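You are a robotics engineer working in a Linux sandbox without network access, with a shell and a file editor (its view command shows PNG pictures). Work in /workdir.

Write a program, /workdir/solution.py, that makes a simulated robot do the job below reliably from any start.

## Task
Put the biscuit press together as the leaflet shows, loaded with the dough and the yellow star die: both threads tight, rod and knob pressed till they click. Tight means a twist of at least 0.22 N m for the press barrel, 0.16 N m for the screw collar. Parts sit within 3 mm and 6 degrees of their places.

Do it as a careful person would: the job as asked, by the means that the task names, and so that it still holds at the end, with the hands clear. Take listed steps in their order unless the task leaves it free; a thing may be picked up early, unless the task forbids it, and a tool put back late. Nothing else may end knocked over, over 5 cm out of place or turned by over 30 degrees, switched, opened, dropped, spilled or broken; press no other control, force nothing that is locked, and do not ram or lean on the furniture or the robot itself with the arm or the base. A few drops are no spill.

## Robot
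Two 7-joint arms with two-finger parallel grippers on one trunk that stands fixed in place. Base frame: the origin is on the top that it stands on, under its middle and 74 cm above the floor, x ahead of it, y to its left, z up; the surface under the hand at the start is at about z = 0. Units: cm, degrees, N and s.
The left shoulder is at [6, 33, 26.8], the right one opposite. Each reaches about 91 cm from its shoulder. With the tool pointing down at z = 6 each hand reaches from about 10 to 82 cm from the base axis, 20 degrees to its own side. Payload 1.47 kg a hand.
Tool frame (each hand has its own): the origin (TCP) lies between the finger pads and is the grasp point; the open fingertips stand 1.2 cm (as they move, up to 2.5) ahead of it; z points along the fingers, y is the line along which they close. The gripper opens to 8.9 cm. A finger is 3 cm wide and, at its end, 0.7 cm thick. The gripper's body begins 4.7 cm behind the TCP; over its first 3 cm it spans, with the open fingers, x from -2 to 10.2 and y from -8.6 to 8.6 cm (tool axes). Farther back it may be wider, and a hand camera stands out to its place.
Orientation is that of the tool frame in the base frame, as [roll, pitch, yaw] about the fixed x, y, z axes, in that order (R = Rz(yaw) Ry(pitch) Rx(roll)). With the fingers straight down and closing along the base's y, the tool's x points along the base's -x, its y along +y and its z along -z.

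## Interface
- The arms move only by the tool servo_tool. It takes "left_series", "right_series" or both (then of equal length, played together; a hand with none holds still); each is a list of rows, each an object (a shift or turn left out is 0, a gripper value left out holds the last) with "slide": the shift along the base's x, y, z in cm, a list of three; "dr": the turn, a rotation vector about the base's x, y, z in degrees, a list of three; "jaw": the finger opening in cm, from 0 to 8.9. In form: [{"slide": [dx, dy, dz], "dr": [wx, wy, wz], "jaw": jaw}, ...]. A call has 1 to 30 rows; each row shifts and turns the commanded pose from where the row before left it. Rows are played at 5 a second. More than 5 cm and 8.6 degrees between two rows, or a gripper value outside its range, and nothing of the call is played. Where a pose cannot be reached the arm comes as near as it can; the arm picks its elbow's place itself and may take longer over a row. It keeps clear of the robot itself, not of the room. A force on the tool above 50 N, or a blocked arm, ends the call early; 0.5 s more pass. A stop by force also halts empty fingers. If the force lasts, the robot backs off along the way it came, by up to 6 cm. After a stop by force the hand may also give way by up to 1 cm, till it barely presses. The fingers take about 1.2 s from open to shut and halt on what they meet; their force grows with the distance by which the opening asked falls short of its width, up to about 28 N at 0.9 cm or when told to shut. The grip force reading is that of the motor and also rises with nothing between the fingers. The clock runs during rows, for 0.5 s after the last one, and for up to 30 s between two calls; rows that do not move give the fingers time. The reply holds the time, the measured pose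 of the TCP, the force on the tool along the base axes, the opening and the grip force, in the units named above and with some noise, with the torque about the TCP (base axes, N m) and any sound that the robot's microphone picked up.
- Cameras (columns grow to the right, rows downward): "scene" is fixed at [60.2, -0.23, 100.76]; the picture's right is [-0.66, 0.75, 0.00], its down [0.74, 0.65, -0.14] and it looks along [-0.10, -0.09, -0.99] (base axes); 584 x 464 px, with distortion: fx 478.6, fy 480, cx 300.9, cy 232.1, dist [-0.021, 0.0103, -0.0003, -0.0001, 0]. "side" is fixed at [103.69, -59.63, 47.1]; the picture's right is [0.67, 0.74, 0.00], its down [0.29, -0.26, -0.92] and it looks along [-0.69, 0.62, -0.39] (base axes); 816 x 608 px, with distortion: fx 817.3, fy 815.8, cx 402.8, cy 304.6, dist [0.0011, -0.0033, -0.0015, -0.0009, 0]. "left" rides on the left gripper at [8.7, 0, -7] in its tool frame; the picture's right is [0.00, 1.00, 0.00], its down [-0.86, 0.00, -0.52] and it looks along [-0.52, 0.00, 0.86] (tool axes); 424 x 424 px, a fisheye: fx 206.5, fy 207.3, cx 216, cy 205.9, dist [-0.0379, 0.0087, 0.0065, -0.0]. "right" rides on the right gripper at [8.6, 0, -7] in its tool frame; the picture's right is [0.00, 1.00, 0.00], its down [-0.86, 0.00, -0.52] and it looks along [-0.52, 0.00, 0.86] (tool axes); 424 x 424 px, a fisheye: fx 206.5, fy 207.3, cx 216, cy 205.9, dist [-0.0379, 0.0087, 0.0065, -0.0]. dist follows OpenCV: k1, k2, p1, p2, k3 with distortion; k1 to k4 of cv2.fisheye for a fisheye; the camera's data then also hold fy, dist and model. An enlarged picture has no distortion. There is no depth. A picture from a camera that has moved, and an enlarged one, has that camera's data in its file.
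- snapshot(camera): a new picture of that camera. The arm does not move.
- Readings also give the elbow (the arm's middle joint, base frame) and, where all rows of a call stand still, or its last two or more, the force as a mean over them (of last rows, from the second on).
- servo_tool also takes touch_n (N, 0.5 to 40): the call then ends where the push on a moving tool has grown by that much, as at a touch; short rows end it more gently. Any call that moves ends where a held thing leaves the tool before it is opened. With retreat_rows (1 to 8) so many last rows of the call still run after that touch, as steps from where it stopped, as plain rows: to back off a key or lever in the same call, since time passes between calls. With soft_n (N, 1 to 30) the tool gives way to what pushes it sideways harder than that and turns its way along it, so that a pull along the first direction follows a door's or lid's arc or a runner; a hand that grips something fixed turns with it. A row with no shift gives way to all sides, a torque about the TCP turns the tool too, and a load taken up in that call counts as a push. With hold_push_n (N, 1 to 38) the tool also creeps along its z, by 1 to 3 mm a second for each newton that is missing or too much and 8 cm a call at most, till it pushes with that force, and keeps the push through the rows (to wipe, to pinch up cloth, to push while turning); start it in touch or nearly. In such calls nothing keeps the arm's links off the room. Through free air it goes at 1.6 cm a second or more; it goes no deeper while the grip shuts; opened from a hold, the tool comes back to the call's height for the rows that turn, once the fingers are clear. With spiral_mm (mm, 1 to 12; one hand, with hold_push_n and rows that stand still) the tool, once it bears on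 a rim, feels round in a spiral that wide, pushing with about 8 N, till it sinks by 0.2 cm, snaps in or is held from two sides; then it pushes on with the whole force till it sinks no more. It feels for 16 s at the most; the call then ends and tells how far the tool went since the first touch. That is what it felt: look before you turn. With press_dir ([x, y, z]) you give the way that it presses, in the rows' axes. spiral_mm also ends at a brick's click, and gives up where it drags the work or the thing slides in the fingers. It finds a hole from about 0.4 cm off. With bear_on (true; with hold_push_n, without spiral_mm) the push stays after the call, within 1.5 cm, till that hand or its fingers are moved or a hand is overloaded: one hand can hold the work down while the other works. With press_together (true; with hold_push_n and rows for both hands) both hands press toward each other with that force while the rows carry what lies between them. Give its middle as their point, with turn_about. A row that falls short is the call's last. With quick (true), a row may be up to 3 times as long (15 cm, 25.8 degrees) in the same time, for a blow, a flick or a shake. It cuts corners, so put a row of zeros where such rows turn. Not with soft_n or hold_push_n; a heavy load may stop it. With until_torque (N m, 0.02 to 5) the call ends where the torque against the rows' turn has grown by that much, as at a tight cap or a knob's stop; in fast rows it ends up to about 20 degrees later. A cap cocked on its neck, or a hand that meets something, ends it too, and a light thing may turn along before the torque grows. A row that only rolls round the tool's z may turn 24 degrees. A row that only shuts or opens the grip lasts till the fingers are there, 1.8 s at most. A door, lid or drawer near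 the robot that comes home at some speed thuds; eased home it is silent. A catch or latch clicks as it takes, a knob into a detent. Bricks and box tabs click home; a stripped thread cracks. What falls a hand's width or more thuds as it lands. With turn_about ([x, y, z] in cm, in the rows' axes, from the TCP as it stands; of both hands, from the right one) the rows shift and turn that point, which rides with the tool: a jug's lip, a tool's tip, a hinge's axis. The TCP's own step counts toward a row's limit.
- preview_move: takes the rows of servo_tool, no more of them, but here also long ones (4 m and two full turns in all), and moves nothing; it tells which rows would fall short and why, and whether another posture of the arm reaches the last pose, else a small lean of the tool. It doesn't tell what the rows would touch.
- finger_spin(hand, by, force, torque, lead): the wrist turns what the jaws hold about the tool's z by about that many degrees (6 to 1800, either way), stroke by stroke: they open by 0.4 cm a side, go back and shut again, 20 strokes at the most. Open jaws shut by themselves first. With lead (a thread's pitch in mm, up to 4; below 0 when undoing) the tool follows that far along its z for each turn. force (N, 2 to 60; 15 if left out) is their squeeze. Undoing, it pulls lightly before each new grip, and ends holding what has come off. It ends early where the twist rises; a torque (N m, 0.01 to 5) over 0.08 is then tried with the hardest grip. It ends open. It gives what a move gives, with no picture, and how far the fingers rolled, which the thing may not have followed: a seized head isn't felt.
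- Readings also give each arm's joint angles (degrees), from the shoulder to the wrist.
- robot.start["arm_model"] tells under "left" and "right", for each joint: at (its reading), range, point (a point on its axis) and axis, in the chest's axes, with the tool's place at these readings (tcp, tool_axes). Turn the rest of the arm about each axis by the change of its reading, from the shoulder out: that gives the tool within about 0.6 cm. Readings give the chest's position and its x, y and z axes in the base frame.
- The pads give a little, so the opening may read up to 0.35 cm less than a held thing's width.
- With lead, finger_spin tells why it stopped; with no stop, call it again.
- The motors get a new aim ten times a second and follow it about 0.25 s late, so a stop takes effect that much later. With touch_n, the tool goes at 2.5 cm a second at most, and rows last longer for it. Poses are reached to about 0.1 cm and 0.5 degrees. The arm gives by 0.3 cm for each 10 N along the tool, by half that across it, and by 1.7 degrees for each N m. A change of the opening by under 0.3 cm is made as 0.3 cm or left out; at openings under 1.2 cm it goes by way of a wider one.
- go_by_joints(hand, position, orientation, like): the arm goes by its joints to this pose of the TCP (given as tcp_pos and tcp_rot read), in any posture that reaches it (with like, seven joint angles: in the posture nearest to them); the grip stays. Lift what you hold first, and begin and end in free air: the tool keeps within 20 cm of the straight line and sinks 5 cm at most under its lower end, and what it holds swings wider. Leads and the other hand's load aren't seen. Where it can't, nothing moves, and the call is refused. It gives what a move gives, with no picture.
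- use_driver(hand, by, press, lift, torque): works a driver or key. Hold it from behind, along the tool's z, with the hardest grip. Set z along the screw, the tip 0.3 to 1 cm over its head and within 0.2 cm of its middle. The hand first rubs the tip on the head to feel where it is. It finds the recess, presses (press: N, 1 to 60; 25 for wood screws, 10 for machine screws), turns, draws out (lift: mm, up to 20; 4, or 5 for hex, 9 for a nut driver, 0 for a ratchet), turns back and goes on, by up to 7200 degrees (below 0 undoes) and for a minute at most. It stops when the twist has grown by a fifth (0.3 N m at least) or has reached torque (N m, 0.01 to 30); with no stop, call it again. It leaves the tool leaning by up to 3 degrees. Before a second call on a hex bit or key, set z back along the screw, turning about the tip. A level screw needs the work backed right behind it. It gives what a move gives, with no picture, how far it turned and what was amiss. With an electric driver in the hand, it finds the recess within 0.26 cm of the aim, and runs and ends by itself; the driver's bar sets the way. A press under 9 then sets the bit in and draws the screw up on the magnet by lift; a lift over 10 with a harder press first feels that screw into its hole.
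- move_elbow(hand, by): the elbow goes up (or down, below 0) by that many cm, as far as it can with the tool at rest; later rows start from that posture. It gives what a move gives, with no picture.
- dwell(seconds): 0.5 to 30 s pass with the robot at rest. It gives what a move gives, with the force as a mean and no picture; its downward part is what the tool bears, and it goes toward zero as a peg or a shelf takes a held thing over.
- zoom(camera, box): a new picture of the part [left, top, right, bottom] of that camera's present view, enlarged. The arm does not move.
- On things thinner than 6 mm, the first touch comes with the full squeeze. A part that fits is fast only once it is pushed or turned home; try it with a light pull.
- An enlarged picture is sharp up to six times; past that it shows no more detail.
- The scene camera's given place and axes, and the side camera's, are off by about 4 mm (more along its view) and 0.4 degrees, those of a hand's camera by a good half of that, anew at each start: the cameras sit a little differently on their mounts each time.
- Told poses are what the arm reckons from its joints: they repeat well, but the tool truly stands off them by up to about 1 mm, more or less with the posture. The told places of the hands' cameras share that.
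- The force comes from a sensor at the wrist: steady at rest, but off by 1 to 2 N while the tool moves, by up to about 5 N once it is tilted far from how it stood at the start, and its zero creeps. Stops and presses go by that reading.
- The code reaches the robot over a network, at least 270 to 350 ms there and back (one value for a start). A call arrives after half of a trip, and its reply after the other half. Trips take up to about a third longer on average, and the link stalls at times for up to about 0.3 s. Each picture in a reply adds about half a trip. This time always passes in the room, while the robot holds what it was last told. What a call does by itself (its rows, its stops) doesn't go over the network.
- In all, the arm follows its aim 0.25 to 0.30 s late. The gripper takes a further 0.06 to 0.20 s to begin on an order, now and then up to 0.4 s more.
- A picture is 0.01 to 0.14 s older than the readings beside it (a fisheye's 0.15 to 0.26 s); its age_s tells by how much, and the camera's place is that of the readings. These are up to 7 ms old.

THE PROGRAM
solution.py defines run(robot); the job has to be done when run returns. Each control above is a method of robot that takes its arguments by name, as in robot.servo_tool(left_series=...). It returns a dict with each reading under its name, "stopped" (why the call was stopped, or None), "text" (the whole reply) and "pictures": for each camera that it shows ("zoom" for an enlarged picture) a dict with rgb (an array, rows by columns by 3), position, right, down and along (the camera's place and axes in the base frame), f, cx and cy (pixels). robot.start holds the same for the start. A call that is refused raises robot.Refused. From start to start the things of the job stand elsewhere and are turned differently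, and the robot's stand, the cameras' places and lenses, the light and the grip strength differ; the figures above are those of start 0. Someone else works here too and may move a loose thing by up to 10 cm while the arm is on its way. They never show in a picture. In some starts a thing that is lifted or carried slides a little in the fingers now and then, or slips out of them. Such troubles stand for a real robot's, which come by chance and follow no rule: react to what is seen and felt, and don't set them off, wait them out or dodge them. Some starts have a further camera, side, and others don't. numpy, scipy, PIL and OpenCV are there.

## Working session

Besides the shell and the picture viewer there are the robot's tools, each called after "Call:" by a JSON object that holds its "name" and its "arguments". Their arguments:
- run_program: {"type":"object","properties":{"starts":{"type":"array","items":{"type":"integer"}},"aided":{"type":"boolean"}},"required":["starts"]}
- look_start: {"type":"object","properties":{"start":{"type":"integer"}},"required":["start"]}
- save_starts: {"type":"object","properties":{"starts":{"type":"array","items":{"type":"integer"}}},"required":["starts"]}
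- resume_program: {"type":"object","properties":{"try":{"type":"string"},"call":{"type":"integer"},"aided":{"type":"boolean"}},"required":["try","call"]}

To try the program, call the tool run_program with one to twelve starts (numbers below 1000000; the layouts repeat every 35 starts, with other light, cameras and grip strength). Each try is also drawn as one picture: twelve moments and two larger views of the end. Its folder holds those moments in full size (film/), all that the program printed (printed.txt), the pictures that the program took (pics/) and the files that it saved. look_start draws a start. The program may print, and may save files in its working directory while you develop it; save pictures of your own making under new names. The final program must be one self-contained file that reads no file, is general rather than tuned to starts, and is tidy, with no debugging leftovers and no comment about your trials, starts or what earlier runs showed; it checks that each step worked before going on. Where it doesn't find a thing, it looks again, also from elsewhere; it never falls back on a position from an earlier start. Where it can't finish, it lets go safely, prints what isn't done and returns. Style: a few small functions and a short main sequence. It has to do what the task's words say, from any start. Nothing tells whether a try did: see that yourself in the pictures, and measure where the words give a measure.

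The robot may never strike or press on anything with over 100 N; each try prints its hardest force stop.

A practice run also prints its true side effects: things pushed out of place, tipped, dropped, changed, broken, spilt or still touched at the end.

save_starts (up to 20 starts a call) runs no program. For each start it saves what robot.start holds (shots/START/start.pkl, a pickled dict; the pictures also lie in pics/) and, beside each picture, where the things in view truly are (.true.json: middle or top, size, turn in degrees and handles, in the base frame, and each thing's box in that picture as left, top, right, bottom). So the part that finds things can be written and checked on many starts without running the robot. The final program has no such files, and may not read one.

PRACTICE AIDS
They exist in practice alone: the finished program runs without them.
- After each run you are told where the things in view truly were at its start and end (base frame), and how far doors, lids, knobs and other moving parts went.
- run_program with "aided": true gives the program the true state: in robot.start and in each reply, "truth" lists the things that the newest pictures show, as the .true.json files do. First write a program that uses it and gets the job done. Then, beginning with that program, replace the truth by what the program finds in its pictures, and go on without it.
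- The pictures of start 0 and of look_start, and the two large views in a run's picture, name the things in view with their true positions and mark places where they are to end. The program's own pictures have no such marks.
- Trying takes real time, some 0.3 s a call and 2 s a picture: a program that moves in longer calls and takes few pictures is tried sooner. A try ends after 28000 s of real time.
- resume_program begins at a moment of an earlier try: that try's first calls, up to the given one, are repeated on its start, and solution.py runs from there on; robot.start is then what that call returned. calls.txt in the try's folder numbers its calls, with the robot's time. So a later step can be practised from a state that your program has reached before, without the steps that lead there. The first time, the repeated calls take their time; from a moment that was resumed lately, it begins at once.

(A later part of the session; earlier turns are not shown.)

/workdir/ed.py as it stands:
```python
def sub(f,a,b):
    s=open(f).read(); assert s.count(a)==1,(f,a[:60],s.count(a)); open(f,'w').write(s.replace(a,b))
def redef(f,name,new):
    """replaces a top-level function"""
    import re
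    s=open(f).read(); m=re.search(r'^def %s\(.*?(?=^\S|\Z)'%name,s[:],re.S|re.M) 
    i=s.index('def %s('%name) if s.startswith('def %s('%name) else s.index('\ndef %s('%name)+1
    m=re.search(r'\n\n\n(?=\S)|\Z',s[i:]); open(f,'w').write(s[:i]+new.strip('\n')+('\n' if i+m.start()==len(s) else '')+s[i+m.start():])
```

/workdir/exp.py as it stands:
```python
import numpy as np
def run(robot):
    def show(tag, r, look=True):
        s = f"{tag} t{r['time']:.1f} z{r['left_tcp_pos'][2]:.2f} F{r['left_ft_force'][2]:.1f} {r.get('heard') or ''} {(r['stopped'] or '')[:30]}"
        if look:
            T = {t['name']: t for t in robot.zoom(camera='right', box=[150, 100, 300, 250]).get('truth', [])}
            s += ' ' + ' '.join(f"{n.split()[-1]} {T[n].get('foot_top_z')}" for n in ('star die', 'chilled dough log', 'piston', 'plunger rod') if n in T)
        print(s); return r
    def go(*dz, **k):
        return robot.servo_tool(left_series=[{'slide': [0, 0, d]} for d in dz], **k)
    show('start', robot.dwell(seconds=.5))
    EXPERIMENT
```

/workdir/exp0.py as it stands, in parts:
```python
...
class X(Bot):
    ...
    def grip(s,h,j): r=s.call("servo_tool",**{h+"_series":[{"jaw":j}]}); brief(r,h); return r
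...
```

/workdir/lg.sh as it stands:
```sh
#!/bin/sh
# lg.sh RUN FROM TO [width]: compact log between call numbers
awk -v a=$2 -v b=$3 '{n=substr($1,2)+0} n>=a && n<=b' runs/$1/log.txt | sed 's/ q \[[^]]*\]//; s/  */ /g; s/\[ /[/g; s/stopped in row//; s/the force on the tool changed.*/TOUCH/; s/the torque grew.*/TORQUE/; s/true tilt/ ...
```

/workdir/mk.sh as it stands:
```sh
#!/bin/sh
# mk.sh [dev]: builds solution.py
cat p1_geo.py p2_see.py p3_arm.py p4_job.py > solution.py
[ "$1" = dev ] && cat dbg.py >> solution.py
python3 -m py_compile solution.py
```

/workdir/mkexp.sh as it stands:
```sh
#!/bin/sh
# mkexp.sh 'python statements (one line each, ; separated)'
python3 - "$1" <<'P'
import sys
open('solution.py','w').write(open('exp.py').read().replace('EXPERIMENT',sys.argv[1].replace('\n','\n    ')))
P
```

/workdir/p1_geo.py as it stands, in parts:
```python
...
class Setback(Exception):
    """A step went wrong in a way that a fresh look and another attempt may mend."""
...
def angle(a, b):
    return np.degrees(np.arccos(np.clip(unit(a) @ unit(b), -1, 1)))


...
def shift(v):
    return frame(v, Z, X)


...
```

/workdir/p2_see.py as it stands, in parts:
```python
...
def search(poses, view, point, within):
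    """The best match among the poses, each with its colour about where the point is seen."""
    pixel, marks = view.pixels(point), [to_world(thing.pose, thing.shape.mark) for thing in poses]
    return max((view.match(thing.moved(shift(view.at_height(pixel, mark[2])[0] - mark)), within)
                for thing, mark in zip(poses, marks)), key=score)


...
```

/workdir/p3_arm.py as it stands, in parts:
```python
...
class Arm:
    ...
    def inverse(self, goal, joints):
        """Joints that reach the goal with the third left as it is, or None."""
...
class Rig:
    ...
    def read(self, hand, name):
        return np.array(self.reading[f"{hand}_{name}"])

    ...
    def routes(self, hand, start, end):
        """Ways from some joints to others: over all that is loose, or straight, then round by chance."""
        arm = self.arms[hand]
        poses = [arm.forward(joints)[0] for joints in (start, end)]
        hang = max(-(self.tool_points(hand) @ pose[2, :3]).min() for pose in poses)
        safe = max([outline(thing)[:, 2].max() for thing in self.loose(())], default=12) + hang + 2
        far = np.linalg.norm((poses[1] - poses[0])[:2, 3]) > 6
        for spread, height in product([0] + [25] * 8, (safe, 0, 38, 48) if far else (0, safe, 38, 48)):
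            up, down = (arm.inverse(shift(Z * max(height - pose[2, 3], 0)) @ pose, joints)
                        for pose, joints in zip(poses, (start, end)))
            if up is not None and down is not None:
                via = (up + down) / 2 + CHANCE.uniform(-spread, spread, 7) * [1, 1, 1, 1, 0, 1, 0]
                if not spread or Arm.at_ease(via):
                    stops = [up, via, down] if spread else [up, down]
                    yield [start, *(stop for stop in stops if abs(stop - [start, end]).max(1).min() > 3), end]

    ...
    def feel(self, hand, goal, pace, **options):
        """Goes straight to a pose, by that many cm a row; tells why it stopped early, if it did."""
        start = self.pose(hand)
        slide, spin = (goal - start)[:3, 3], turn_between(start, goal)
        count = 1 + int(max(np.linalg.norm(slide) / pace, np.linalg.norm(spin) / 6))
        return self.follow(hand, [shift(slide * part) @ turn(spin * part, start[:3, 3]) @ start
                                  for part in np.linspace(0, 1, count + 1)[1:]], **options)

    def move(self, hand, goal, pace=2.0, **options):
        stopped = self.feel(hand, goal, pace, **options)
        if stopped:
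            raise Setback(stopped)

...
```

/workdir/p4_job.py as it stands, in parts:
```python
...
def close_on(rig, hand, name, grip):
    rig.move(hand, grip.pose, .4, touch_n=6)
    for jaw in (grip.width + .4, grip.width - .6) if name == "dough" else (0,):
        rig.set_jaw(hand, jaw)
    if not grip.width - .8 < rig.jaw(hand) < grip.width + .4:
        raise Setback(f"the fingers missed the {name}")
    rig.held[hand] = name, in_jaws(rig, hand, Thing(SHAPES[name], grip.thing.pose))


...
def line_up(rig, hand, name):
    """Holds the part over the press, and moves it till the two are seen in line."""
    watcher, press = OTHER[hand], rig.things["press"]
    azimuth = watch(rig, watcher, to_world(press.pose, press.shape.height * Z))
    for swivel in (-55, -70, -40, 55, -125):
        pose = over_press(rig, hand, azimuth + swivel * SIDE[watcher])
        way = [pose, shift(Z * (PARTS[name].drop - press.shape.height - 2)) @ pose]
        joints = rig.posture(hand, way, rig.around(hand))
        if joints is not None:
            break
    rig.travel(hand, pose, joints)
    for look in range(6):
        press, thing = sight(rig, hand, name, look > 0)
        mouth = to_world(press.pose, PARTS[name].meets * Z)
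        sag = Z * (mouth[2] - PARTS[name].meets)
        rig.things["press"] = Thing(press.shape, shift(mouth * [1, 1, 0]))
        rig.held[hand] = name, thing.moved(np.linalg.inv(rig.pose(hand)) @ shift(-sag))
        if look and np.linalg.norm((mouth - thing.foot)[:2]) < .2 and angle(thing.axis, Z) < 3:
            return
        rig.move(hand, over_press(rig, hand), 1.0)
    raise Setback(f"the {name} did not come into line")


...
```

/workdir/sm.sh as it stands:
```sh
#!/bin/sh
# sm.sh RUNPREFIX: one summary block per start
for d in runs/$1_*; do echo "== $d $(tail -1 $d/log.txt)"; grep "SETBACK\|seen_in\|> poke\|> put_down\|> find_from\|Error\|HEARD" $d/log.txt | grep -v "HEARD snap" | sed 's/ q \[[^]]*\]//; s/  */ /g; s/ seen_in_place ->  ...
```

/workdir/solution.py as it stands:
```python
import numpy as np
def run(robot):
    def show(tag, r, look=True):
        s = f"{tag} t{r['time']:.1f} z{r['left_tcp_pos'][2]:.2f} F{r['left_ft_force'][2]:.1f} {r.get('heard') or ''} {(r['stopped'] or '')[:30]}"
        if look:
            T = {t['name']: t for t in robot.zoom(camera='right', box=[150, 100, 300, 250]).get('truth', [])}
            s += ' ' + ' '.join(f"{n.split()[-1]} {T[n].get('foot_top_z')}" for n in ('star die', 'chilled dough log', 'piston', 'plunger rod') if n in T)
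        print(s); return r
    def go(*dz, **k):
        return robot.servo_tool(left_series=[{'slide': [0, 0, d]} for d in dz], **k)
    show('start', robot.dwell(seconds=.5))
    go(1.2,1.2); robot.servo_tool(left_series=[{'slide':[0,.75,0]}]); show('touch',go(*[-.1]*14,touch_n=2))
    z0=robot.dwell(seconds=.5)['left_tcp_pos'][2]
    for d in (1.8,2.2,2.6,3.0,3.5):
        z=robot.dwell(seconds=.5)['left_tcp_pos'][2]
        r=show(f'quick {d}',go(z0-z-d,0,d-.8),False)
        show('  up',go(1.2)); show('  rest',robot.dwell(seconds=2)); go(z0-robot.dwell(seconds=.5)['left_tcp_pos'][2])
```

```bash
cd /workdir && cat > /tmp/d.py <<'E'
from ed import *
sub('p3_arm.py','''            up, down = (arm.inverse(shift(Z * max(height - pose[2, 3], 0)) @ pose, joints)
                        for pose, joints in zip(poses, (start, end)))''','''            up, down = (arm.inverse(shift(Z * (height - pose[2, 3])) @ pose, joints) if height > pose[2, 3] else joints
                        for pose, joints in zip(poses, (start, end)))''')
E
python3 - < /tmp/d.py; sh lg.sh 022_start8 78 95 125 | grep "fit" | sed 's/\[.[0-9]*_.*//'; echo; sh lg.sh 022_start36 590 614 125 | grep "fit sp\|rows" | sed 's/\[.[0-9]*_.*//; s/ F .*//'; echo;  sh lg.sh 022_start39 326 349 150 | grep -v "joints\|jaw" | sed "s/\['[0-9]*_.*//"
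```

```text
[79] fit press sc 0.82 foot [43.35 3.18 0.1 ] tilt 0.4 err [-0.15 0.37 0.1 ] tt 0 
[79] fit barrel sc 0.78 foot [43.19 3.12 4.99] tilt 0.7 err [-0.15 0.27 0.24] tt 1 
[79] fit barrel sc 0.78 foot [43.18 3.12 4.99] tilt 0.6 err [-0.15 0.27 0.24] tt 1 
[82] fit press sc 0.83 foot [43.35 3.19 0.08] tilt 0.4 err [-0.15 0.38 0.08] tt 0 
[82] fit barrel sc 0.79 foot [43.32 3.42 5.38] tilt 0.9 err [-0.24 0.57 0.13] tt 1 
[82] fit barrel sc 0.79 foot [43.32 3.42 5.38] tilt 0.8 err [-0.24 0.57 0.13] tt 1 
[85] fit press sc 0.82 foot [43.35 3.19 0.09] tilt 0.3 err [-0.15 0.38 0.09] tt 0 
[85] fit barrel sc 0.78 foot [43.38 2.7 5.57] tilt 1.3 err [-0.19 0.19 0.22] tt 1 
[85] fit barrel sc 0.78 foot [43.39 2.91 5.5 ] tilt 1.3 err [-0.22 0.37 0.15] tt 1 
[88] fit press sc 0.82 foot [43.34 3.18 0.1 ] tilt 0.4 err [-0.16 0.37 0.1 ] tt 0 
[88] fit barrel sc 0.80 foot [43.31 3.47 5.34] tilt 1.6 err [-0.22 0.64 -0.01] tt 1 
[88] fit barrel sc 0.79 foot [43.29 3.21 5.5 ] tilt 1.1 err [-0.16 0.39 0.15] tt 1 
[91] fit press sc 0.83 foot [43.34 3.2 0.09] tilt 0.3 err [-0.15 0.39 0.09] tt 0 
[91] fit barrel sc 0.80 foot [43.41 2.89 5.64] tilt 1.9 err [-0.25 0.37 0.08] tt 1 
[91] fit barrel sc 0.78 foot [43.39 2.96 5.68] tilt 1.4 err [-0.23 0.41 0.13] tt 1 
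[94] fit press sc 0.83 foot [43.34 3.21 0.09] tilt 0.3 err [-0.16 0.4 0.09] tt 0 
[94] fit barrel sc 0.78 foot [43.3 2.95 5.61] tilt 1.1 err [-0.18 0.1 0.26] tt 1 
[94] fit barrel sc 0.78 foot [43.3 2.95 5.61] tilt 1.1 err [-0.18 0.1 0.26] tt 1 

[593] fit spring sc 0.70 foot [47.47 0.39 22.95] tilt 2.8 err [-0.12 -0.33 0.95] tt 174 
[593] fit spring sc 0.74 foot [47.48 0.3 22.96] tilt 4.5 err [-0.1 -0.32 0.95] tt 174 
[594] t1218 R 1 rows [47.36 -0.12 28.99]
[596] fit spring sc 0.61 foot [47.53 0.23 22.95] tilt 2.0 err [-0.32 -0.35 0.74] tt 178 
[596] fit spring sc 0.66 foot [47.43 0.41 23.13] tilt 4.3 err [-0.32 -0.29 0.92] tt 178 
[597] t1220 R 1 rows [47.63 0.06 29.18]
[599] fit spring sc 0.77 foot [47.85 -0.11 23.37] tilt 4.9 err [-0.18 -0.28 1.06] tt 174 
[599] fit spring sc 0.73 foot [47.77 0.14 23.25] tilt 1.4 err [-0.27 -0.22 0.95] tt 174 
[600] t1222 R 1 rows [47.16 -0.17 28.88]
[602] fit spring sc 0.67 foot [47.67 0.22 22.26] tilt 1.4 err [-0.2 -0.27 0.16] tt 178 
[602] fit spring sc 0.68 foot [47.58 0.39 23.1 ] tilt 2.9 err [-0.23 -0.26 0.99] tt 178 
[603] t1225 R 1 rows [47.32 -0.13 29.07]
[605] fit spring sc 0.73 foot [47.77 -0.1 22.37] tilt 3.2 err [-0.26 -0.31 0.16] tt 176 
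[605] fit spring sc 0.73 foot [47.73 -0.04 22.33] tilt 1.7 err [-0.25 -0.34 0.13] tt 176 
[606] t1227 R 1 rows [47.46 -0.03 29.89]
[608] fit spring sc 0.72 foot [47.55 0.08 23.24] tilt 2.3 err [-0.18 -0.34 0.24] tt 178 
[608] fit spring sc 0.72 foot [47.54 0.07 23.33] tilt 2.3 err [-0.19 -0.35 0.33] tt 178 
[609] t1230 R 4 rows [47.39 -0.24 28.49]
[610] t1237 R 30 rows [47.41 -0.23 24.88]
[611] t1244 R 30 rows [47.35 -0.25 21.22]
[612] t1247 R 8 rows [47.43 -0.23 20.54]
[614] t1249 R 1 rows [47.42 -0.25 20.63]

[328] SETBACK in line_up the rod slipped from the fingers
[328] > recover []
[331] > do_step ['rod']
[331] > survey ['press', 'rod']
[335] rec press sc 0.91 foot [45.04 -1.97 -0.09] tilt 0.0 err [0.14 -0.17 -0.09] tt 0 
[336] rec rod sc 0.75 foot [44.35 1.85 0.56] tilt 90.1 err [0.21 -0.19 0.05] tt 90 
[337] rec spring sc 0.41 foot [16.42 43.47 0.7 ] tilt 0.0 err [-41.88 33.57 2.5 ] tt 90 
[338] rec spring sc 0.22 foot [10.47 27.18 0.14] tilt 0.0 err [-47.83 17.28 1.94] tt 90 
[339] rec spring sc 0.22 foot [11.61 35.8 3.45] tilt 139.5 err [-48.32 26.71 0.32] tt 90 
[339] > pick_up ['rod']
[343] rec rod sc 0.83 foot [33.89 2.64 0.47] tilt 89.6 err [0.22 -0.23 0. ] tt 90 
[345] rec rod sc 0.80 foot [33.83 2.65 0.62] tilt 88.8 err [0.15 -0.21 0.23] tt 90 
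[347] t678 L 10 rows [35.61 2.46 2.53] F [0.1 0.1 0.6] Mz -0.01 op 3.59 0.1 STOP  10  TOUCH
[347] SETBACK in pick_up  10  TOUCH
[347] > recover []
```

```bash
cd /workdir && grep -c "if height > pose" p3_arm.py && grep -c "jab = " p4_job.py && cat > /tmp/d.py <<'E'
from ed import *
sub('p4_job.py','''        if look and np.linalg.norm((mouth - thing.foot)[:2]) < .2 and angle(thing.axis, Z) < 3:
''','''        if look and max(np.linalg.norm((mouth - thing.foot)[:2]) / .2, angle(thing.axis, Z) / 3) < .75 + look / 4:
''')
sub('p4_job.py','''    rig.move(hand, grip.pose, .4, touch_n=6)
    for jaw in''','''    rig.feel(hand, grip.pose, .4, touch_n=6)
    if np.linalg.norm((grip.pose - rig.pose(hand))[:3, 3]) > .4:
        raise Setback(f"the fingers were stopped short of the {name}")
    for jaw in''')
E
python3 - < /tmp/d.py && sh mk.sh dev
```

```text
1
1
```

Call:
{"name": "run_program", "arguments": {"starts": [19,36,7,10], "aided": true}}

```text
start 19: the program ran to its end; ended at 1245 s after 597 calls; force stops 0; side effects: none; picture: runs/027_start19/film.png
truly, at the start (base frame, cm): press foot ring middle [44.3, -0.5, 1.7], turned 81.0 degrees; star die middle [48.9, -23.1, 2.4], turned 94.0 degrees; chilled dough log middle [36.6, -15.6, 4.1], turned 166.0 degrees; piston middle [59.8, 20.9, 2.4], turned 163.0 degrees; long spring middle [37.1, 34.0, 1.0], turned 2.0 degrees; press barrel middle [34.9, -31.5, 3.5], turned 57.0 degrees; plunger rod middle [38.0, 26.0, 6.3], turned 90.0 degrees; screw collar middle [36.8, 10.8, 2.1], turned 77.0 degrees; palm knob middle [48.9, 32.2, 1.6], turned 171.0 degrees; biscuit press leaflet middle [18.8, -1.8, 13.3], turned 92.0 degrees; flower die middle [52.5, -16.8, 2.4], turned 94.0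 degrees; plunger board middle [46.0, 21.0, 1.7], turned 90.0 degrees; die board middle [44.4, -23.4, 1.0], turned 94.0 degrees; heart die middle [53.3, -28.8, 2.4], turned 94.0 degrees
truly, at the end (base frame, cm): press foot ring middle [43.8, -0.3, 1.7], turned 79.0 degrees; star die middle [43.8, -0.4, 1.8], turned 38.0 degrees; chilled dough log middle [43.7, -0.3, 5.2], turned -156.0 degrees; piston middle [43.8, -0.3, 10.1], turned 131.0 degrees; long spring middle [43.8, -0.4, 16.5], turned -46.0 degrees; press barrel middle [43.8, -0.3, 7.4], turned -49.0 degrees; plunger rod middle [43.8, -0.3, 15.6], turned 55.0 degrees; screw collar middle [43.8, -0.3, 12.5], turned -138.0 degrees; palm knob middle [43.8, -0.3, 21.2], turned 135.0 degrees; die board middle [44.4, -23.4, 1.0], turned 94.0 degrees; heart die middle [53.3, -28.8, 2.4], turned 94.0 degrees; plunger board middle [46.0, 20.7, 1.7], turned 91.0 degrees; flower die middle [52.5, -16.8, 2.4], turned 94.0 degrees
The press is together.

start 36: the program ran to its end; ended at 1276 s after 627 calls; force stops 0; side effects: none; picture: runs/027_start36/film.png
truly, at the start (base frame, cm): press foot ring middle [47.7, -0.2, 1.7], turned 116.0 degrees; star die middle [53.5, -21.6, 2.4], turned 97.0 degrees; chilled dough log middle [43.3, -15.7, 4.1], turned 35.0 degrees; piston middle [34.7, 10.4, 2.4], turned 125.0 degrees; long spring middle [34.5, 33.7, 1.0], turned -173.0 degrees; press barrel middle [48.5, -30.4, 3.5], turned 175.0 degrees; plunger rod middle [36.1, 26.4, 6.3], turned 94.0 degrees; screw collar middle [52.4, 15.4, 2.3], turned -100.0 degrees; palm knob middle [52.7, 33.3, 1.6], turned 96.0 degrees; biscuit press leaflet middle [18.7, 5.4, 13.3], turned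 89.0 degrees; plunger board middle [44.4, 22.0, 1.7], turned 94.0 degrees; flower die middle [56.7, -15.2, 2.4], turned 97.0 degrees; die board middle [49.0, -22.2, 1.0], turned 97.0 degrees; heart die middle [58.2, -27.1, 2.4], turned 97.0 degrees
truly, at the end (base frame, cm): press foot ring middle [47.6, 0.1, 1.7], turned 112.0 degrees; star die middle [47.6, 0.1, 1.8], turned 40.0 degrees; chilled dough log middle [47.6, 0.3, 5.2], turned 160.0 degrees; piston middle [47.5, 0.1, 10.1], turned 72.0 degrees; long spring middle [47.5, 0.1, 16.5], turned 35.0 degrees; press barrel middle [47.6, 0.1, 7.4], turned -28.0 degrees; plunger rod middle [47.5, 0.1, 15.6], turned 65.0 degrees; screw collar middle [47.6, 0.1, 12.5], turned 41.0 degrees; palm knob middle [47.5, 0.1, 21.2], turned 62.0 degrees; plunger board middle [44.4, 22.1, 1.7], turned 94.0 degrees; die board middle [49.0, -22.2, 1.0], turned 97.0 degrees; heart die middle [58.2, -27.1, 2.4], turned 97.0 degrees; flower die middle [56.7, -15.2, 2.4], turned 97.0 degrees; biscuit press leaflet middle [18.7, 5.4, 13.3], turned 89.0 degrees
Setback: the fingers missed the dough.
Setback: the dough slipped from the fingers.
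The press is together.

start 7: the program ran to its end; ended at 1092 s after 519 calls; force stops 0; side effects: none; picture: runs/027_start7/film.png
truly, at the start (base frame, cm): press foot ring middle [43.9, 2.0, 1.7], turned 77.0 degrees; star die middle [53.8, -21.1, 2.4], turned 79.0 degrees; chilled dough log middle [46.1, -28.8, 4.1], turned 92.0 degrees; piston middle [59.7, 12.9, 2.5], turned -120.0 degrees; long spring middle [39.7, 12.8, 3.8], turned -2.0 degrees; press barrel middle [39.5, -22.1, 3.5], turned -58.0 degrees; plunger rod middle [38.0, 26.0, 6.3], turned 90.0 degrees; screw collar middle [46.0, 20.8, 2.3], turned 110.0 degrees; palm knob middle [42.3, 32.3, 1.6], turned -22.0 degrees; plunger board middle [46.0, 21.0, 1.7], turned 90.0 degrees; biscuit press leaflet middle [18.4, -4.9, 13.3], turned 92.0 degrees; die board middle [49.3, -20.2, 1.0], turned 79.0 degrees; flower die middle [58.8, -15.9, 2.4], turned 79.0 degrees; heart die middle [56.6, -27.7, 2.4], turned 79.0 degrees
truly, at the end (base frame, cm): press foot ring middle [44.1, 2.0, 1.7], turned 74.0 degrees; star die middle [44.1, 2.1, 1.8], turned 30.0 degrees; chilled dough log middle [44.1, 1.9, 5.2], turned 126.0 degrees; piston middle [44.1, 2.0, 10.1], turned -159.0 degrees; long spring middle [44.0, 2.0, 16.5], turned -36.0 degrees; press barrel middle [44.1, 2.0, 7.4], turned -65.0 degrees; plunger rod middle [44.1, 2.0, 15.6], turned 43.0 degrees; screw collar middle [44.1, 2.0, 12.5], turned -111.0 degrees; palm knob middle [44.1, 2.0, 21.2], turned -57.0 degrees; plunger board middle [46.0, 21.1, 1.7], turned 90.0 degrees; heart die middle [56.5, -27.7, 2.4], turned 79.0 degrees; die board middle [49.3, -20.2, 1.0], turned 79.0 degrees; biscuit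 press leaflet middle [18.4, -4.9, 13.3], turned 92.0 degrees; flower die middle [58.8, -15.9, 2.4], turned 79.0 degrees
The press is together.

start 10: the program ran to its end; ended at 1160 s after 571 calls; force stops 0; side effects: none; picture: runs/027_start10/film.png
truly, at the start (base frame, cm): press foot ring middle [42.3, -11.0, 1.7], turned 86.0 degrees; star die middle [53.3, -36.3, 2.4], turned 81.0 degrees; chilled dough log middle [38.4, -30.3, 4.1], turned -31.0 degrees; piston middle [51.5, 10.4, 2.8], turned -125.0 degrees; long spring middle [36.6, 8.6, 3.8], turned 37.0 degrees; press barrel middle [40.9, -41.9, 3.5], turned 161.0 degrees; plunger rod middle [38.0, 16.0, 6.3], turned 90.0 degrees; screw collar middle [43.8, 11.4, 2.3], turned -80.0 degrees; palm knob middle [48.4, 23.7, 1.6], turned -14.0 degrees; plunger board middle [46.0, 11.0, 1.7], turned 90.0 degrees; biscuit press leaflet middle [21.1, -6.7, 13.3], turned 89.0 degrees; flower die middle [58.2, -31.0, 2.4], turned 81.0 degrees; die board middle [48.8, -35.6, 1.0], turned 81.0 degrees; heart die middle [56.3, -42.9, 2.4], turned 81.0 degrees
truly, at the end (base frame, cm): press foot ring middle [42.6, -11.3, 1.7], turned 86.0 degrees; star die middle [42.5, -11.3, 1.8], turned 42.0 degrees; chilled dough log middle [42.7, -11.5, 5.2], turned -43.0 degrees; piston middle [42.7, -11.4, 10.1], turned -123.0 degrees; long spring middle [42.6, -11.3, 16.5], turned 1.0 degrees; press barrel middle [42.6, -11.3, 7.3], turned 55.0 degrees; plunger rod middle [42.7, -11.4, 15.6], turned 96.0 degrees; screw collar middle [42.6, -11.3, 12.5], turned 68.0 degrees; palm knob middle [42.7, -11.4, 21.2], turned -48.0 degrees; die board middle [48.8, -35.6, 1.0], turned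 81.0 degrees; heart die middle [56.3, -42.9, 2.4], turned 81.0 degrees; flower die middle [58.2, -31.0, 2.4], turned 81.0 degrees; plunger board middle [46.0, 11.0, 1.7], turned 90.0 degrees; biscuit press leaflet middle [21.1, -6.7, 13.3], turned 89.0 degrees
Setback: the dough slipped from the fingers.
The press is together.
```

```bash
cd /workdir && sh sm.sh 027 | cut -c1-600; for s in 19 36 7 10; do echo -n "$s rod: "; awk "/> lower \['[a-z]*', 'rod'/{f=1;next} /> check|> recover/{if(f)printf \"\n\"; f=0} f" runs/027_start$s/log.txt | grep " rows\|^$" | sed 's/ q \[[^]]*\]//; s/  */ /g' | awk '{gsub(/[][]/," "); print}' | awk 'NF==0{print "";next} {printf "%s/%s%s%s ", $8, $12, ($0~/snap/?"*":""), ($0~/STOP/?"T":"")}'; done; for s in 36 10; do grep -B7 "SETBACK.*dough" runs/027_start$s/log.txt | sed 's/ q \[[^]]*\]//; s/  */ /g' | grep -v easiest | cut -c1-170; echo; done
```

```text
== runs/027_start10 [571] cpu 52.317226297
[51] .66 z1.36,0.4;[96] .77 z3.,0.3;[214] .80 z2.24,0.4;[230] SETBACK in pick_up the dough slipped from the fingers;[274] .67 z2.01,3.3;[309] .84 z8.18,0.8;[340] .57 z10.34,2.2;[376] .90 z11.86,0.5;[489] .91 z11.14,0.6;[527] .75 z14.1,0.9;[570] .86 z19.6,0.2;
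== runs/027_start19 [597] cpu 56.765411225
[50] .68 z1.43,0.0;[101] .79 z2.95,0.1;[211] .76 z2.26,0.4;[247] .71 z1.83,1.9;[283] .82 z8.18,0.7;[319] .63 z10.22,2.3;[357] .90 z11.9,0.5;[493] .93 z11.16,0.4;[499] > find_from_elsewhere ['spring'];[549] .91 z13.81,6.5;[549] > poke ['right', 'spring'];[557] .92 z13.66,2.2;[596] .86 z19.63,0.4;
== runs/027_start36 [627] cpu 67.304355254
[50] .66 z1.43,0.5;[97] .79 z3.04,0.2;[201] .79 z2.3,0.9;[216] SETBACK in pick_up the fingers missed the dough;[241] SETBACK in line_up the dough slipped from the fingers;[298] .76 z2.05,4.1;[334] .84 z8.29,1.1;[369] .67 z10.32,1.1;[408] .93 z11.94,0.6;[529] .94 z11.24,0.4;[535] > find_from_elsewhere ['spring'];[586] .51 z13.9,2.3;[626] .86 z19.8,0.5;
== runs/027_start7 [519] cpu 46.933601593
[48] .62 z1.41,0.5;[91] .77 z2.95,0.3;[200] .77 z2.22,0.4;[234] .78 z2.38,2.1;[267] .83 z8.24,1.3;[300] .75 z10.24,2.4;[335] .92 z11.86,0.6;[442] .93 z11.19,0.2;[477] .83 z13.76,1.3;[518] .86 z19.62,1.0;
19 rod: 19.06/-0.6 16.57/0.3T 16.23/2.3* 16.22/1.8 26.3/-0.5 
36 rod: 19.15/-0.2 16.69/0.8T 16.51/6.4* 16.56/2.3 26.31/-0.3 
7 rod: 19.13/-0.2 16.77/1.1T 16.62/5.7* 16.63/2.2 26.37/-0.2 
10 rod: 19.14/-0.4 16.76/1.8T 16.53/5.2* 16.55/2.4 26.4/0.2 
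[211] t448 R joints [ 42.99 -15.74 13.54] F [ 0.4 0.2 -0.2] Mz 0.0 op 6.59 0.1 
[212] rec dough sc 0.82 foot [ 43.05 -15.75 1.3 ] tilt 0.0 err [-0.25 -0.05 0.3 ] true tilt 0 ['210_right', '212_right']
[213] t450 R joints [ 42.89 -15.74 12.54] F [ 0.4 0.3 -0.3] Mz 0.0 op 6.59 0.0 
[214] t454 R 12 rows [ 42.89 -15.77 8.01] F [ 0.3 0.4 -0.1] Mz 0.0 op 6.59 0.0 
[215] t456 R jaw 4.5 [ 42.88 -15.78 8.01] F [ 0.4 0.4 -0.2] Mz 0.0 op 4.52 0.1 
[216] t459 R jaw 3.5 [ 42.96 -15.73 8.1 ] F [0.4 0.4 2.3] Mz 0.0 op 3.08 14.5 
[216] SETBACK in pick_up the fingers missed the dough
--
[237] t499 R 10 rows [ 43.04 -15.75 17.01] F [ 0.5 0.3 -1.1] Mz 0.0 op 3.51 1.3 
[237] > put_in ['right', 'dough']
[237] > line_up ['right', 'dough']
[238] t501 L jaw 8.9 [35.04 37.98 32.01] F [0.1 0.3 0.3] Mz -0.01 op 8.87 0.0 
[239] t503 L joints [47.35 16.82 28.23] F [-0.5 0.4 0.7] Mz 0.06 op 8.87 0.1 
[240] t505 R joints [ 43.01 -15.87 21.69] F [ 0.6 0.3 -1.2] Mz -0.01 op 3.51 1.7 
[241] REFUSED go_by_joints the dough slipped from the fingers {'position': array([47.2, 0.3, 21.7]), 'like': array([ 39. , 11.9, 0. , 104.1, 0. , 64. , 3.9])}
[241] SETBACK in line_up the dough slipped from the fingers

[225] rec dough sc 0.83 foot [ 38.23 -30.53 0.71] tilt 0.0 err [-0.17 -0.23 -0.29] true tilt 0 ['223_right', '225_right']
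[226] t459 R joints [ 38.4 -30.47 12.56] F [0. 0.4 0. ] Mz 0.01 op 6.63 0.1 
[227] t462 R 12 rows [ 38.39 -30.67 7.96] F [ 0. 0.5 -0.2] Mz 0.02 op 6.63 0.0 
[228] t464 R jaw 4.5 [ 38.38 -30.66 7.96] F [ 0. 0.6 -0.1] Mz 0.01 op 4.53 0.1 
[229] t467 R jaw 3.5 [ 38.38 -30.66 8. ] F [0.2 0.5 0. ] Mz 0.02 op 3.69 3.1 STOP stopped in row 4 (right hand): the held thing left the tool; the commanded pose is now t
[230] REFUSED servo_tool the dough slipped from the fingers {}
[230] SETBACK in pick_up the dough slipped from the fingers
```

```bash
cd /workdir && python3 - <<'E'
import glob,re
for f in sorted(glob.glob('runs/02[1-7]*/log.txt')):
    L=open(f).read().split('\n'); out=[]
    for i,l in enumerate(L):
        if re.search(r' [LR] jaw 3\.5 ',l):
            h=l.split()[2]; seq=[]
            for m in L[i:i+45]:
                if 'SETBACK' in m: seq.append('!'+m.split('SETBACK in ')[1][:28]); break
                g=re.search(r' %s (jaw [\d.]+|joints|\d+ rows).* op ([\d.]+) ([\d.]+)'%h,m)
                if g:
                    if g[1].startswith('jaw') and seq: break
                    seq.append(f"{g[2]}/{g[3]}"+('S' if 'held thing' in m else ''))
            out.append(' '.join(seq[:5]+seq[5:][-1:]))
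    print(f.split('/')[1],' || '.join(out))
E
sh lg.sh 027_start10 229 240 200 | grep "rec dough\|rows\|jaw"; sh lg.sh 027_start36 216 252 150 | grep "rec dough\|jaw"
```

```text
021_start12 3.64/2.9 3.64/2.8 3.64/2.8 3.64/3.0 3.64/3.5 3.64/2.7
021_start17 3.6/3.5 3.6/3.7 3.6/3.1 3.6/3.1 3.6/3.3 3.6/3.3
021_start6 3.64/3.2 3.6/3.1 3.6/2.5 3.6/3.3 3.6/3.0 3.6/3.3
021_start9 3.6/2.8 3.6/2.3 3.6/2.4 3.6/2.1 || 3.56/2.0 3.6/3.0 3.6/2.9 3.6/2.9 3.6/2.9 3.6/2.5
022_start17 3.6/3.7 3.6/3.5 3.6/3.3 3.6/3.3 3.6/3.1 3.6/3.5
022_start18 3.6/3.5 3.6/3.3 3.6/3.5 3.6/4.3 3.6/3.0 3.6/3.5
022_start19 
022_start36 3.65/3.2 !pick_up the dough slipped fr || 3.59/2.7 3.59/1.9 3.59/2.1 3.59/3.1 || 3.55/2.2 3.59/2.8 3.59/3.3 3.59/2.5 3.59/2.8 3.59/3.3
022_start39 3.59/3.2 3.59/2.8 3.59/2.6 3.59/3.0 || 3.56/2.3 3.56/3.3 3.56/2.6 3.56/2.9 3.56/2.9 3.56/2.5
022_start8 3.63/3.2 3.63/3.4 3.63/3.3 3.63/2.8 3.63/3.0 3.63/3.6
027_start10 3.69/3.1S !pick_up the dough slipped fr || 3.69/3.9S 3.56/1.9 3.56/1.6 3.56/2.2 3.56/2.2 3.56/1.8
027_start19 3.65/2.7 3.6/2.6 3.6/3.4 3.6/3.4 3.6/1.9 3.6/1.9
027_start36 3.08/14.5 !pick_up the fingers missed t || 3.51/1.9 3.51/1.3 3.51/1.7 !line_up the dough slipped fr || 3.59/3.4 3.55/2.7 3.55/2.9 3.55/2.6 || 3.55/1.2 3.59/2.3 3.59/2.6 3.59/2.7 3.59/2.4 3.59/2.5
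027_start7 3.64/3.2 3.64/3.3 3.64/3.5 3.64/2.8 3.64/3.3 3.64/3.1
[229] t467 R jaw 3.5 [38.38 -30.66 8. ] F [0.2 0.5 0. ] Mz 0.02 op 3.69 3.1 STOP  4  the held thing left the tool; the commanded pose is now the measured one 
[232] t472 L jaw 8.9 [34.99 33.12 31.98] F [0.7 0.1 0. ] Mz 0.0 op 8.87 0.0 
[233] t474 R jaw 5.5 [38.39 -30.64 10.05] F [0. 0.5 -0.3] Mz 0.01 op 5.52 0.2 
[238] rec dough sc 0.87 foot [38.16 -31.03 0.21] tilt 0.0 err [-0.24 -0.43 -0.79] tt 0 ['238_scene']
[239] t482 R jaw 6.7 [35.02 -38.01 31.98] F [0.1 0.5 -0.1] Mz 0.0 op 6.73 0.0 
[216] t459 R jaw 3.5 [42.96 -15.73 8.1 ] F [0.4 0.4 2.3] Mz 0.0 op 3.08 14.5 
[218] t461 L jaw 8.9 [35.03 37.99 32.01] F [0.2 0.4 0.4] Mz -0.01 op 8.87 0.0 STOP  1  the held thing left the tool; the commanded pose is now the mea
[219] t463 R jaw 5.5 [42.89 -15.74 7.96] F [0.5 0.5 -0.4] Mz 0.01 op 5.47 0.1 
[224] rec dough sc 0.79 foot [42.7 -15.83 -0.08] tilt 0.0 err [-0.7 -0.13 -1.08] tt 0 ['224_scene']
[228] t480 R jaw 6.7 [35.06 -38.02 32.01] F [0.4 0.3 -0.2] Mz 0.0 op 6.69 0.0 
[230] rec dough sc 0.84 foot [42.77 -15.72 0.27] tilt 0.0 err [-0.63 -0.02 -0.73] tt 0 ['230_right']
[232] rec dough sc 0.79 foot [42.89 -15.72 0.76] tilt 0.0 err [-0.51 -0.02 -0.24] tt 0 ['230_right', '232_right']
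[235] t494 R jaw 4.5 [43.02 -15.76 8.04] F [0.3 0.3 0.1] Mz 0.01 op 4.48 0.0 
[236] t496 R jaw 3.5 [43.03 -15.75 8.06] F [0.6 0.5 0.7] Mz 0.0 op 3.51 1.9 
[238] t501 L jaw 8.9 [35.04 37.98 32.01] F [0.1 0.3 0.3] Mz -0.01 op 8.87 0.0 
[243] t510 L jaw 8.9 [47.32 16.82 28.22] F [-0.4 0.4 0.8] Mz 0.04 op 8.87 0.1 
[244] t512 R jaw 5.5 [46.77 -4.1 22.11] F [0.6 0.2 -0.1] Mz 0.0 op 5.47 0.0 
[249] rec dough sc 0.78 foot [45.06 -15.06 3.21] tilt 106.2 err [-0.35 0.22 -0.35] tt 71 ['249_scene']
```

```bash
cd /workdir && sh mkexp.sh "def jaw(j):
    r=robot.servo_tool(right_series=[{'jaw':j},{},{},{}]); q=robot.dwell(seconds=2); return f\"{j}:{r['right_opening']}/{r['right_grip_force']}>{q['right_opening']}/{q['right_grip_force']}\"+('S' if r['stopped'] else '')
for j in (3.5,3.4,3.4,3.35,3.35,3.35,3.3,3.3,3.3,3.2,3.2,3.1,3.5):
    print(jaw(j),end='  '); jaw(4.5)"
```

```text
(no output)
```

Call:
{"name": "resume_program", "arguments": {"try": "027_start10", "call": 228, "aided": true}}

```text
start 10: the program ran to its end; ended at 595 s after 54 calls; force stops 0; side effects: press dough broken; picture: runs/028_start10/film.png
truly, at the start (base frame, cm): press foot ring middle [42.3, -11.0, 1.7], turned 86.0 degrees; star die middle [53.3, -36.3, 2.4], turned 81.0 degrees; chilled dough log middle [38.4, -30.3, 4.1], turned -31.0 degrees; piston middle [51.5, 10.4, 2.8], turned -125.0 degrees; long spring middle [36.6, 8.6, 3.8], turned 37.0 degrees; press barrel middle [40.9, -41.9, 3.5], turned 161.0 degrees; plunger rod middle [38.0, 16.0, 6.3], turned 90.0 degrees; screw collar middle [43.8, 11.4, 2.3], turned -80.0 degrees; palm knob middle [48.4, 23.7, 1.6], turned -14.0 degrees; plunger board middle [46.0, 11.0, 1.7], turned 90.0 degrees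; biscuit press leaflet middle [21.1, -6.7, 13.3], turned 89.0 degrees; flower die middle [58.2, -31.0, 2.4], turned 81.0 degrees; die board middle [48.8, -35.6, 1.0], turned 81.0 degrees; heart die middle [56.3, -42.9, 2.4], turned 81.0 degrees
truly, at the end (base frame, cm): press foot ring middle [42.5, -11.0, 1.7], turned 87.0 degrees; star die middle [42.4, -11.0, 1.8], turned 43.0 degrees; chilled dough log middle [38.8, -30.6, 4.1], turned -34.0 degrees; piston middle [51.5, 10.4, 2.8], turned -125.0 degrees; long spring middle [36.6, 8.6, 3.8], turned 37.0 degrees; press barrel middle [42.5, -11.0, 7.3], turned 57.0 degrees; plunger rod middle [38.0, 16.0, 6.3], turned 90.0 degrees; screw collar middle [43.8, 11.4, 2.3], turned -80.0 degrees; palm knob middle [48.4, 23.7, 1.6], turned -14.0 degrees; die board middle [48.8, -35.6, 1.0], turned 81.0 degrees; flower die middle [58.2, -31.0, 2.4], turned 81.0 degrees; heart die middle [56.3, -42.9, 2.4], turned 81.0 degrees; biscuit press leaflet middle [21.1, -6.7, 13.3], turned 89.0 degrees; plunger board middle [46.0, 11.0, 1.7], turned 90.0 degrees
start t465.8 z31.98 F0.0   die [1.4, 2.1] log [1.0, 7.2] piston [1.0, 4.6] rod [1.0, 11.5]
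3.5:3.72/0.1>3.47/2.6S  3.4:3.47/2.7>3.47/2.6  3.4:3.47/2.7>3.47/2.3  3.35:3.56/0.0>3.35/2.4S  3.35:3.47/2.4>3.35/2.2S  3.35:3.41/2.0>3.41/1.3  3.3:3.53/0.0>3.35/2.0S  3.3:3.35/2.0>3.35/2.3  3.3:3.53/5.2>3.32/2.2S  3.2:3.53/6.5>3.29/2.4S  3.2:3.29/2.6>3.29/2.7  3.1:3.19/4.0>3.19/3.4  3.5:3.63/0.9>3.53/0.5S
```

```bash
cd /workdir; sh mkexp.sh "def jaw(j):
    r=robot.servo_tool(right_series=[{'jaw':j},{},{},{}]); q=robot.dwell(seconds=1); return f\"{j}:{r['right_opening']}/{r['right_grip_force']}>{q['right_opening']}/{q['right_grip_force']}\"+('S' if r['stopped'] else '')
for seq in ((4.15,3.83,3.5),(4.15,3.83,3.5),(4.3,3.98,3.66,3.34),(4.15,3.83,3.5),(4.15,3.83,3.5,3.18),(4.15,3.83,3.5)):
    print(*[jaw(j) for j in seq]); jaw(4.7)"
```

```text
(no output)
```

Call:
{"name": "resume_program", "arguments": {"try": "027_start10", "call": 228, "aided": true}}

```text
start 10: the program ran to its end; ended at 562 s after 54 calls; force stops 0; side effects: press dough broken; picture: runs/029_start10/film.png
truly, at the start (base frame, cm): press foot ring middle [42.3, -11.0, 1.7], turned 86.0 degrees; star die middle [53.3, -36.3, 2.4], turned 81.0 degrees; chilled dough log middle [38.4, -30.3, 4.1], turned -31.0 degrees; piston middle [51.5, 10.4, 2.8], turned -125.0 degrees; long spring middle [36.6, 8.6, 3.8], turned 37.0 degrees; press barrel middle [40.9, -41.9, 3.5], turned 161.0 degrees; plunger rod middle [38.0, 16.0, 6.3], turned 90.0 degrees; screw collar middle [43.8, 11.4, 2.3], turned -80.0 degrees; palm knob middle [48.4, 23.7, 1.6], turned -14.0 degrees; plunger board middle [46.0, 11.0, 1.7], turned 90.0 degrees; biscuit press leaflet middle [21.1, -6.7, 13.3], turned 89.0 degrees; flower die middle [58.2, -31.0, 2.4], turned 81.0 degrees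; die board middle [48.8, -35.6, 1.0], turned 81.0 degrees; heart die middle [56.3, -42.9, 2.4], turned 81.0 degrees
truly, at the end (base frame, cm): press foot ring middle [42.5, -11.0, 1.7], turned 87.0 degrees; star die middle [42.4, -11.0, 1.8], turned 43.0 degrees; chilled dough log middle [38.5, -30.6, 4.1], turned -34.0 degrees; piston middle [51.5, 10.4, 2.8], turned -125.0 degrees; long spring middle [36.6, 8.6, 3.8], turned 37.0 degrees; press barrel middle [42.5, -11.0, 7.3], turned 57.0 degrees; plunger rod middle [38.0, 16.0, 6.3], turned 90.0 degrees; screw collar middle [43.8, 11.4, 2.3], turned -80.0 degrees; palm knob middle [48.4, 23.7, 1.6], turned -14.0 degrees; die board middle [48.8, -35.6, 1.0], turned 81.0 degrees; flower die middle [58.2, -31.0, 2.4], turned 81.0 degrees; heart die middle [56.3, -42.9, 2.4], turned 81.0 degrees; biscuit press leaflet middle [21.1, -6.7, 13.3], turned 89.0 degrees; plunger board middle [46.0, 11.0, 1.7], turned 90.0 degrees
start t465.8 z31.98 F0.0   die [1.4, 2.1] log [1.0, 7.2] piston [1.0, 4.6] rod [1.0, 11.5]
4.15:4.15/0.3>4.15/0.3 3.83:4.31/1.4>3.84/0.7S 3.5:3.53/3.9>3.53/4.1
4.15:4.09/0.0>4.09/0.0 3.83:3.84/1.1>3.84/0.9 3.5:4.09/0.2>3.53/2.4S
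4.3:4.28/0.0>4.28/0.1 3.98:4.0/0.0>4.0/0.0 3.66:3.6/2.0>3.6/1.3 3.34:3.75/2.6>3.6/0.9S
4.15:4.19/0.0>4.19/0.1 3.83:3.81/0.0>3.81/0.0 3.5:3.53/1.5>3.53/1.3
4.15:4.12/0.1>4.12/0.1 3.83:3.84/0.0>3.84/0.1 3.5:4.25/1.0>3.41/1.6S 3.18:3.25/3.9>3.25/3.8
4.15:4.12/0.0>4.12/0.1 3.83:3.84/0.2>3.84/0.0 3.5:3.44/2.5>3.44/2.6
```

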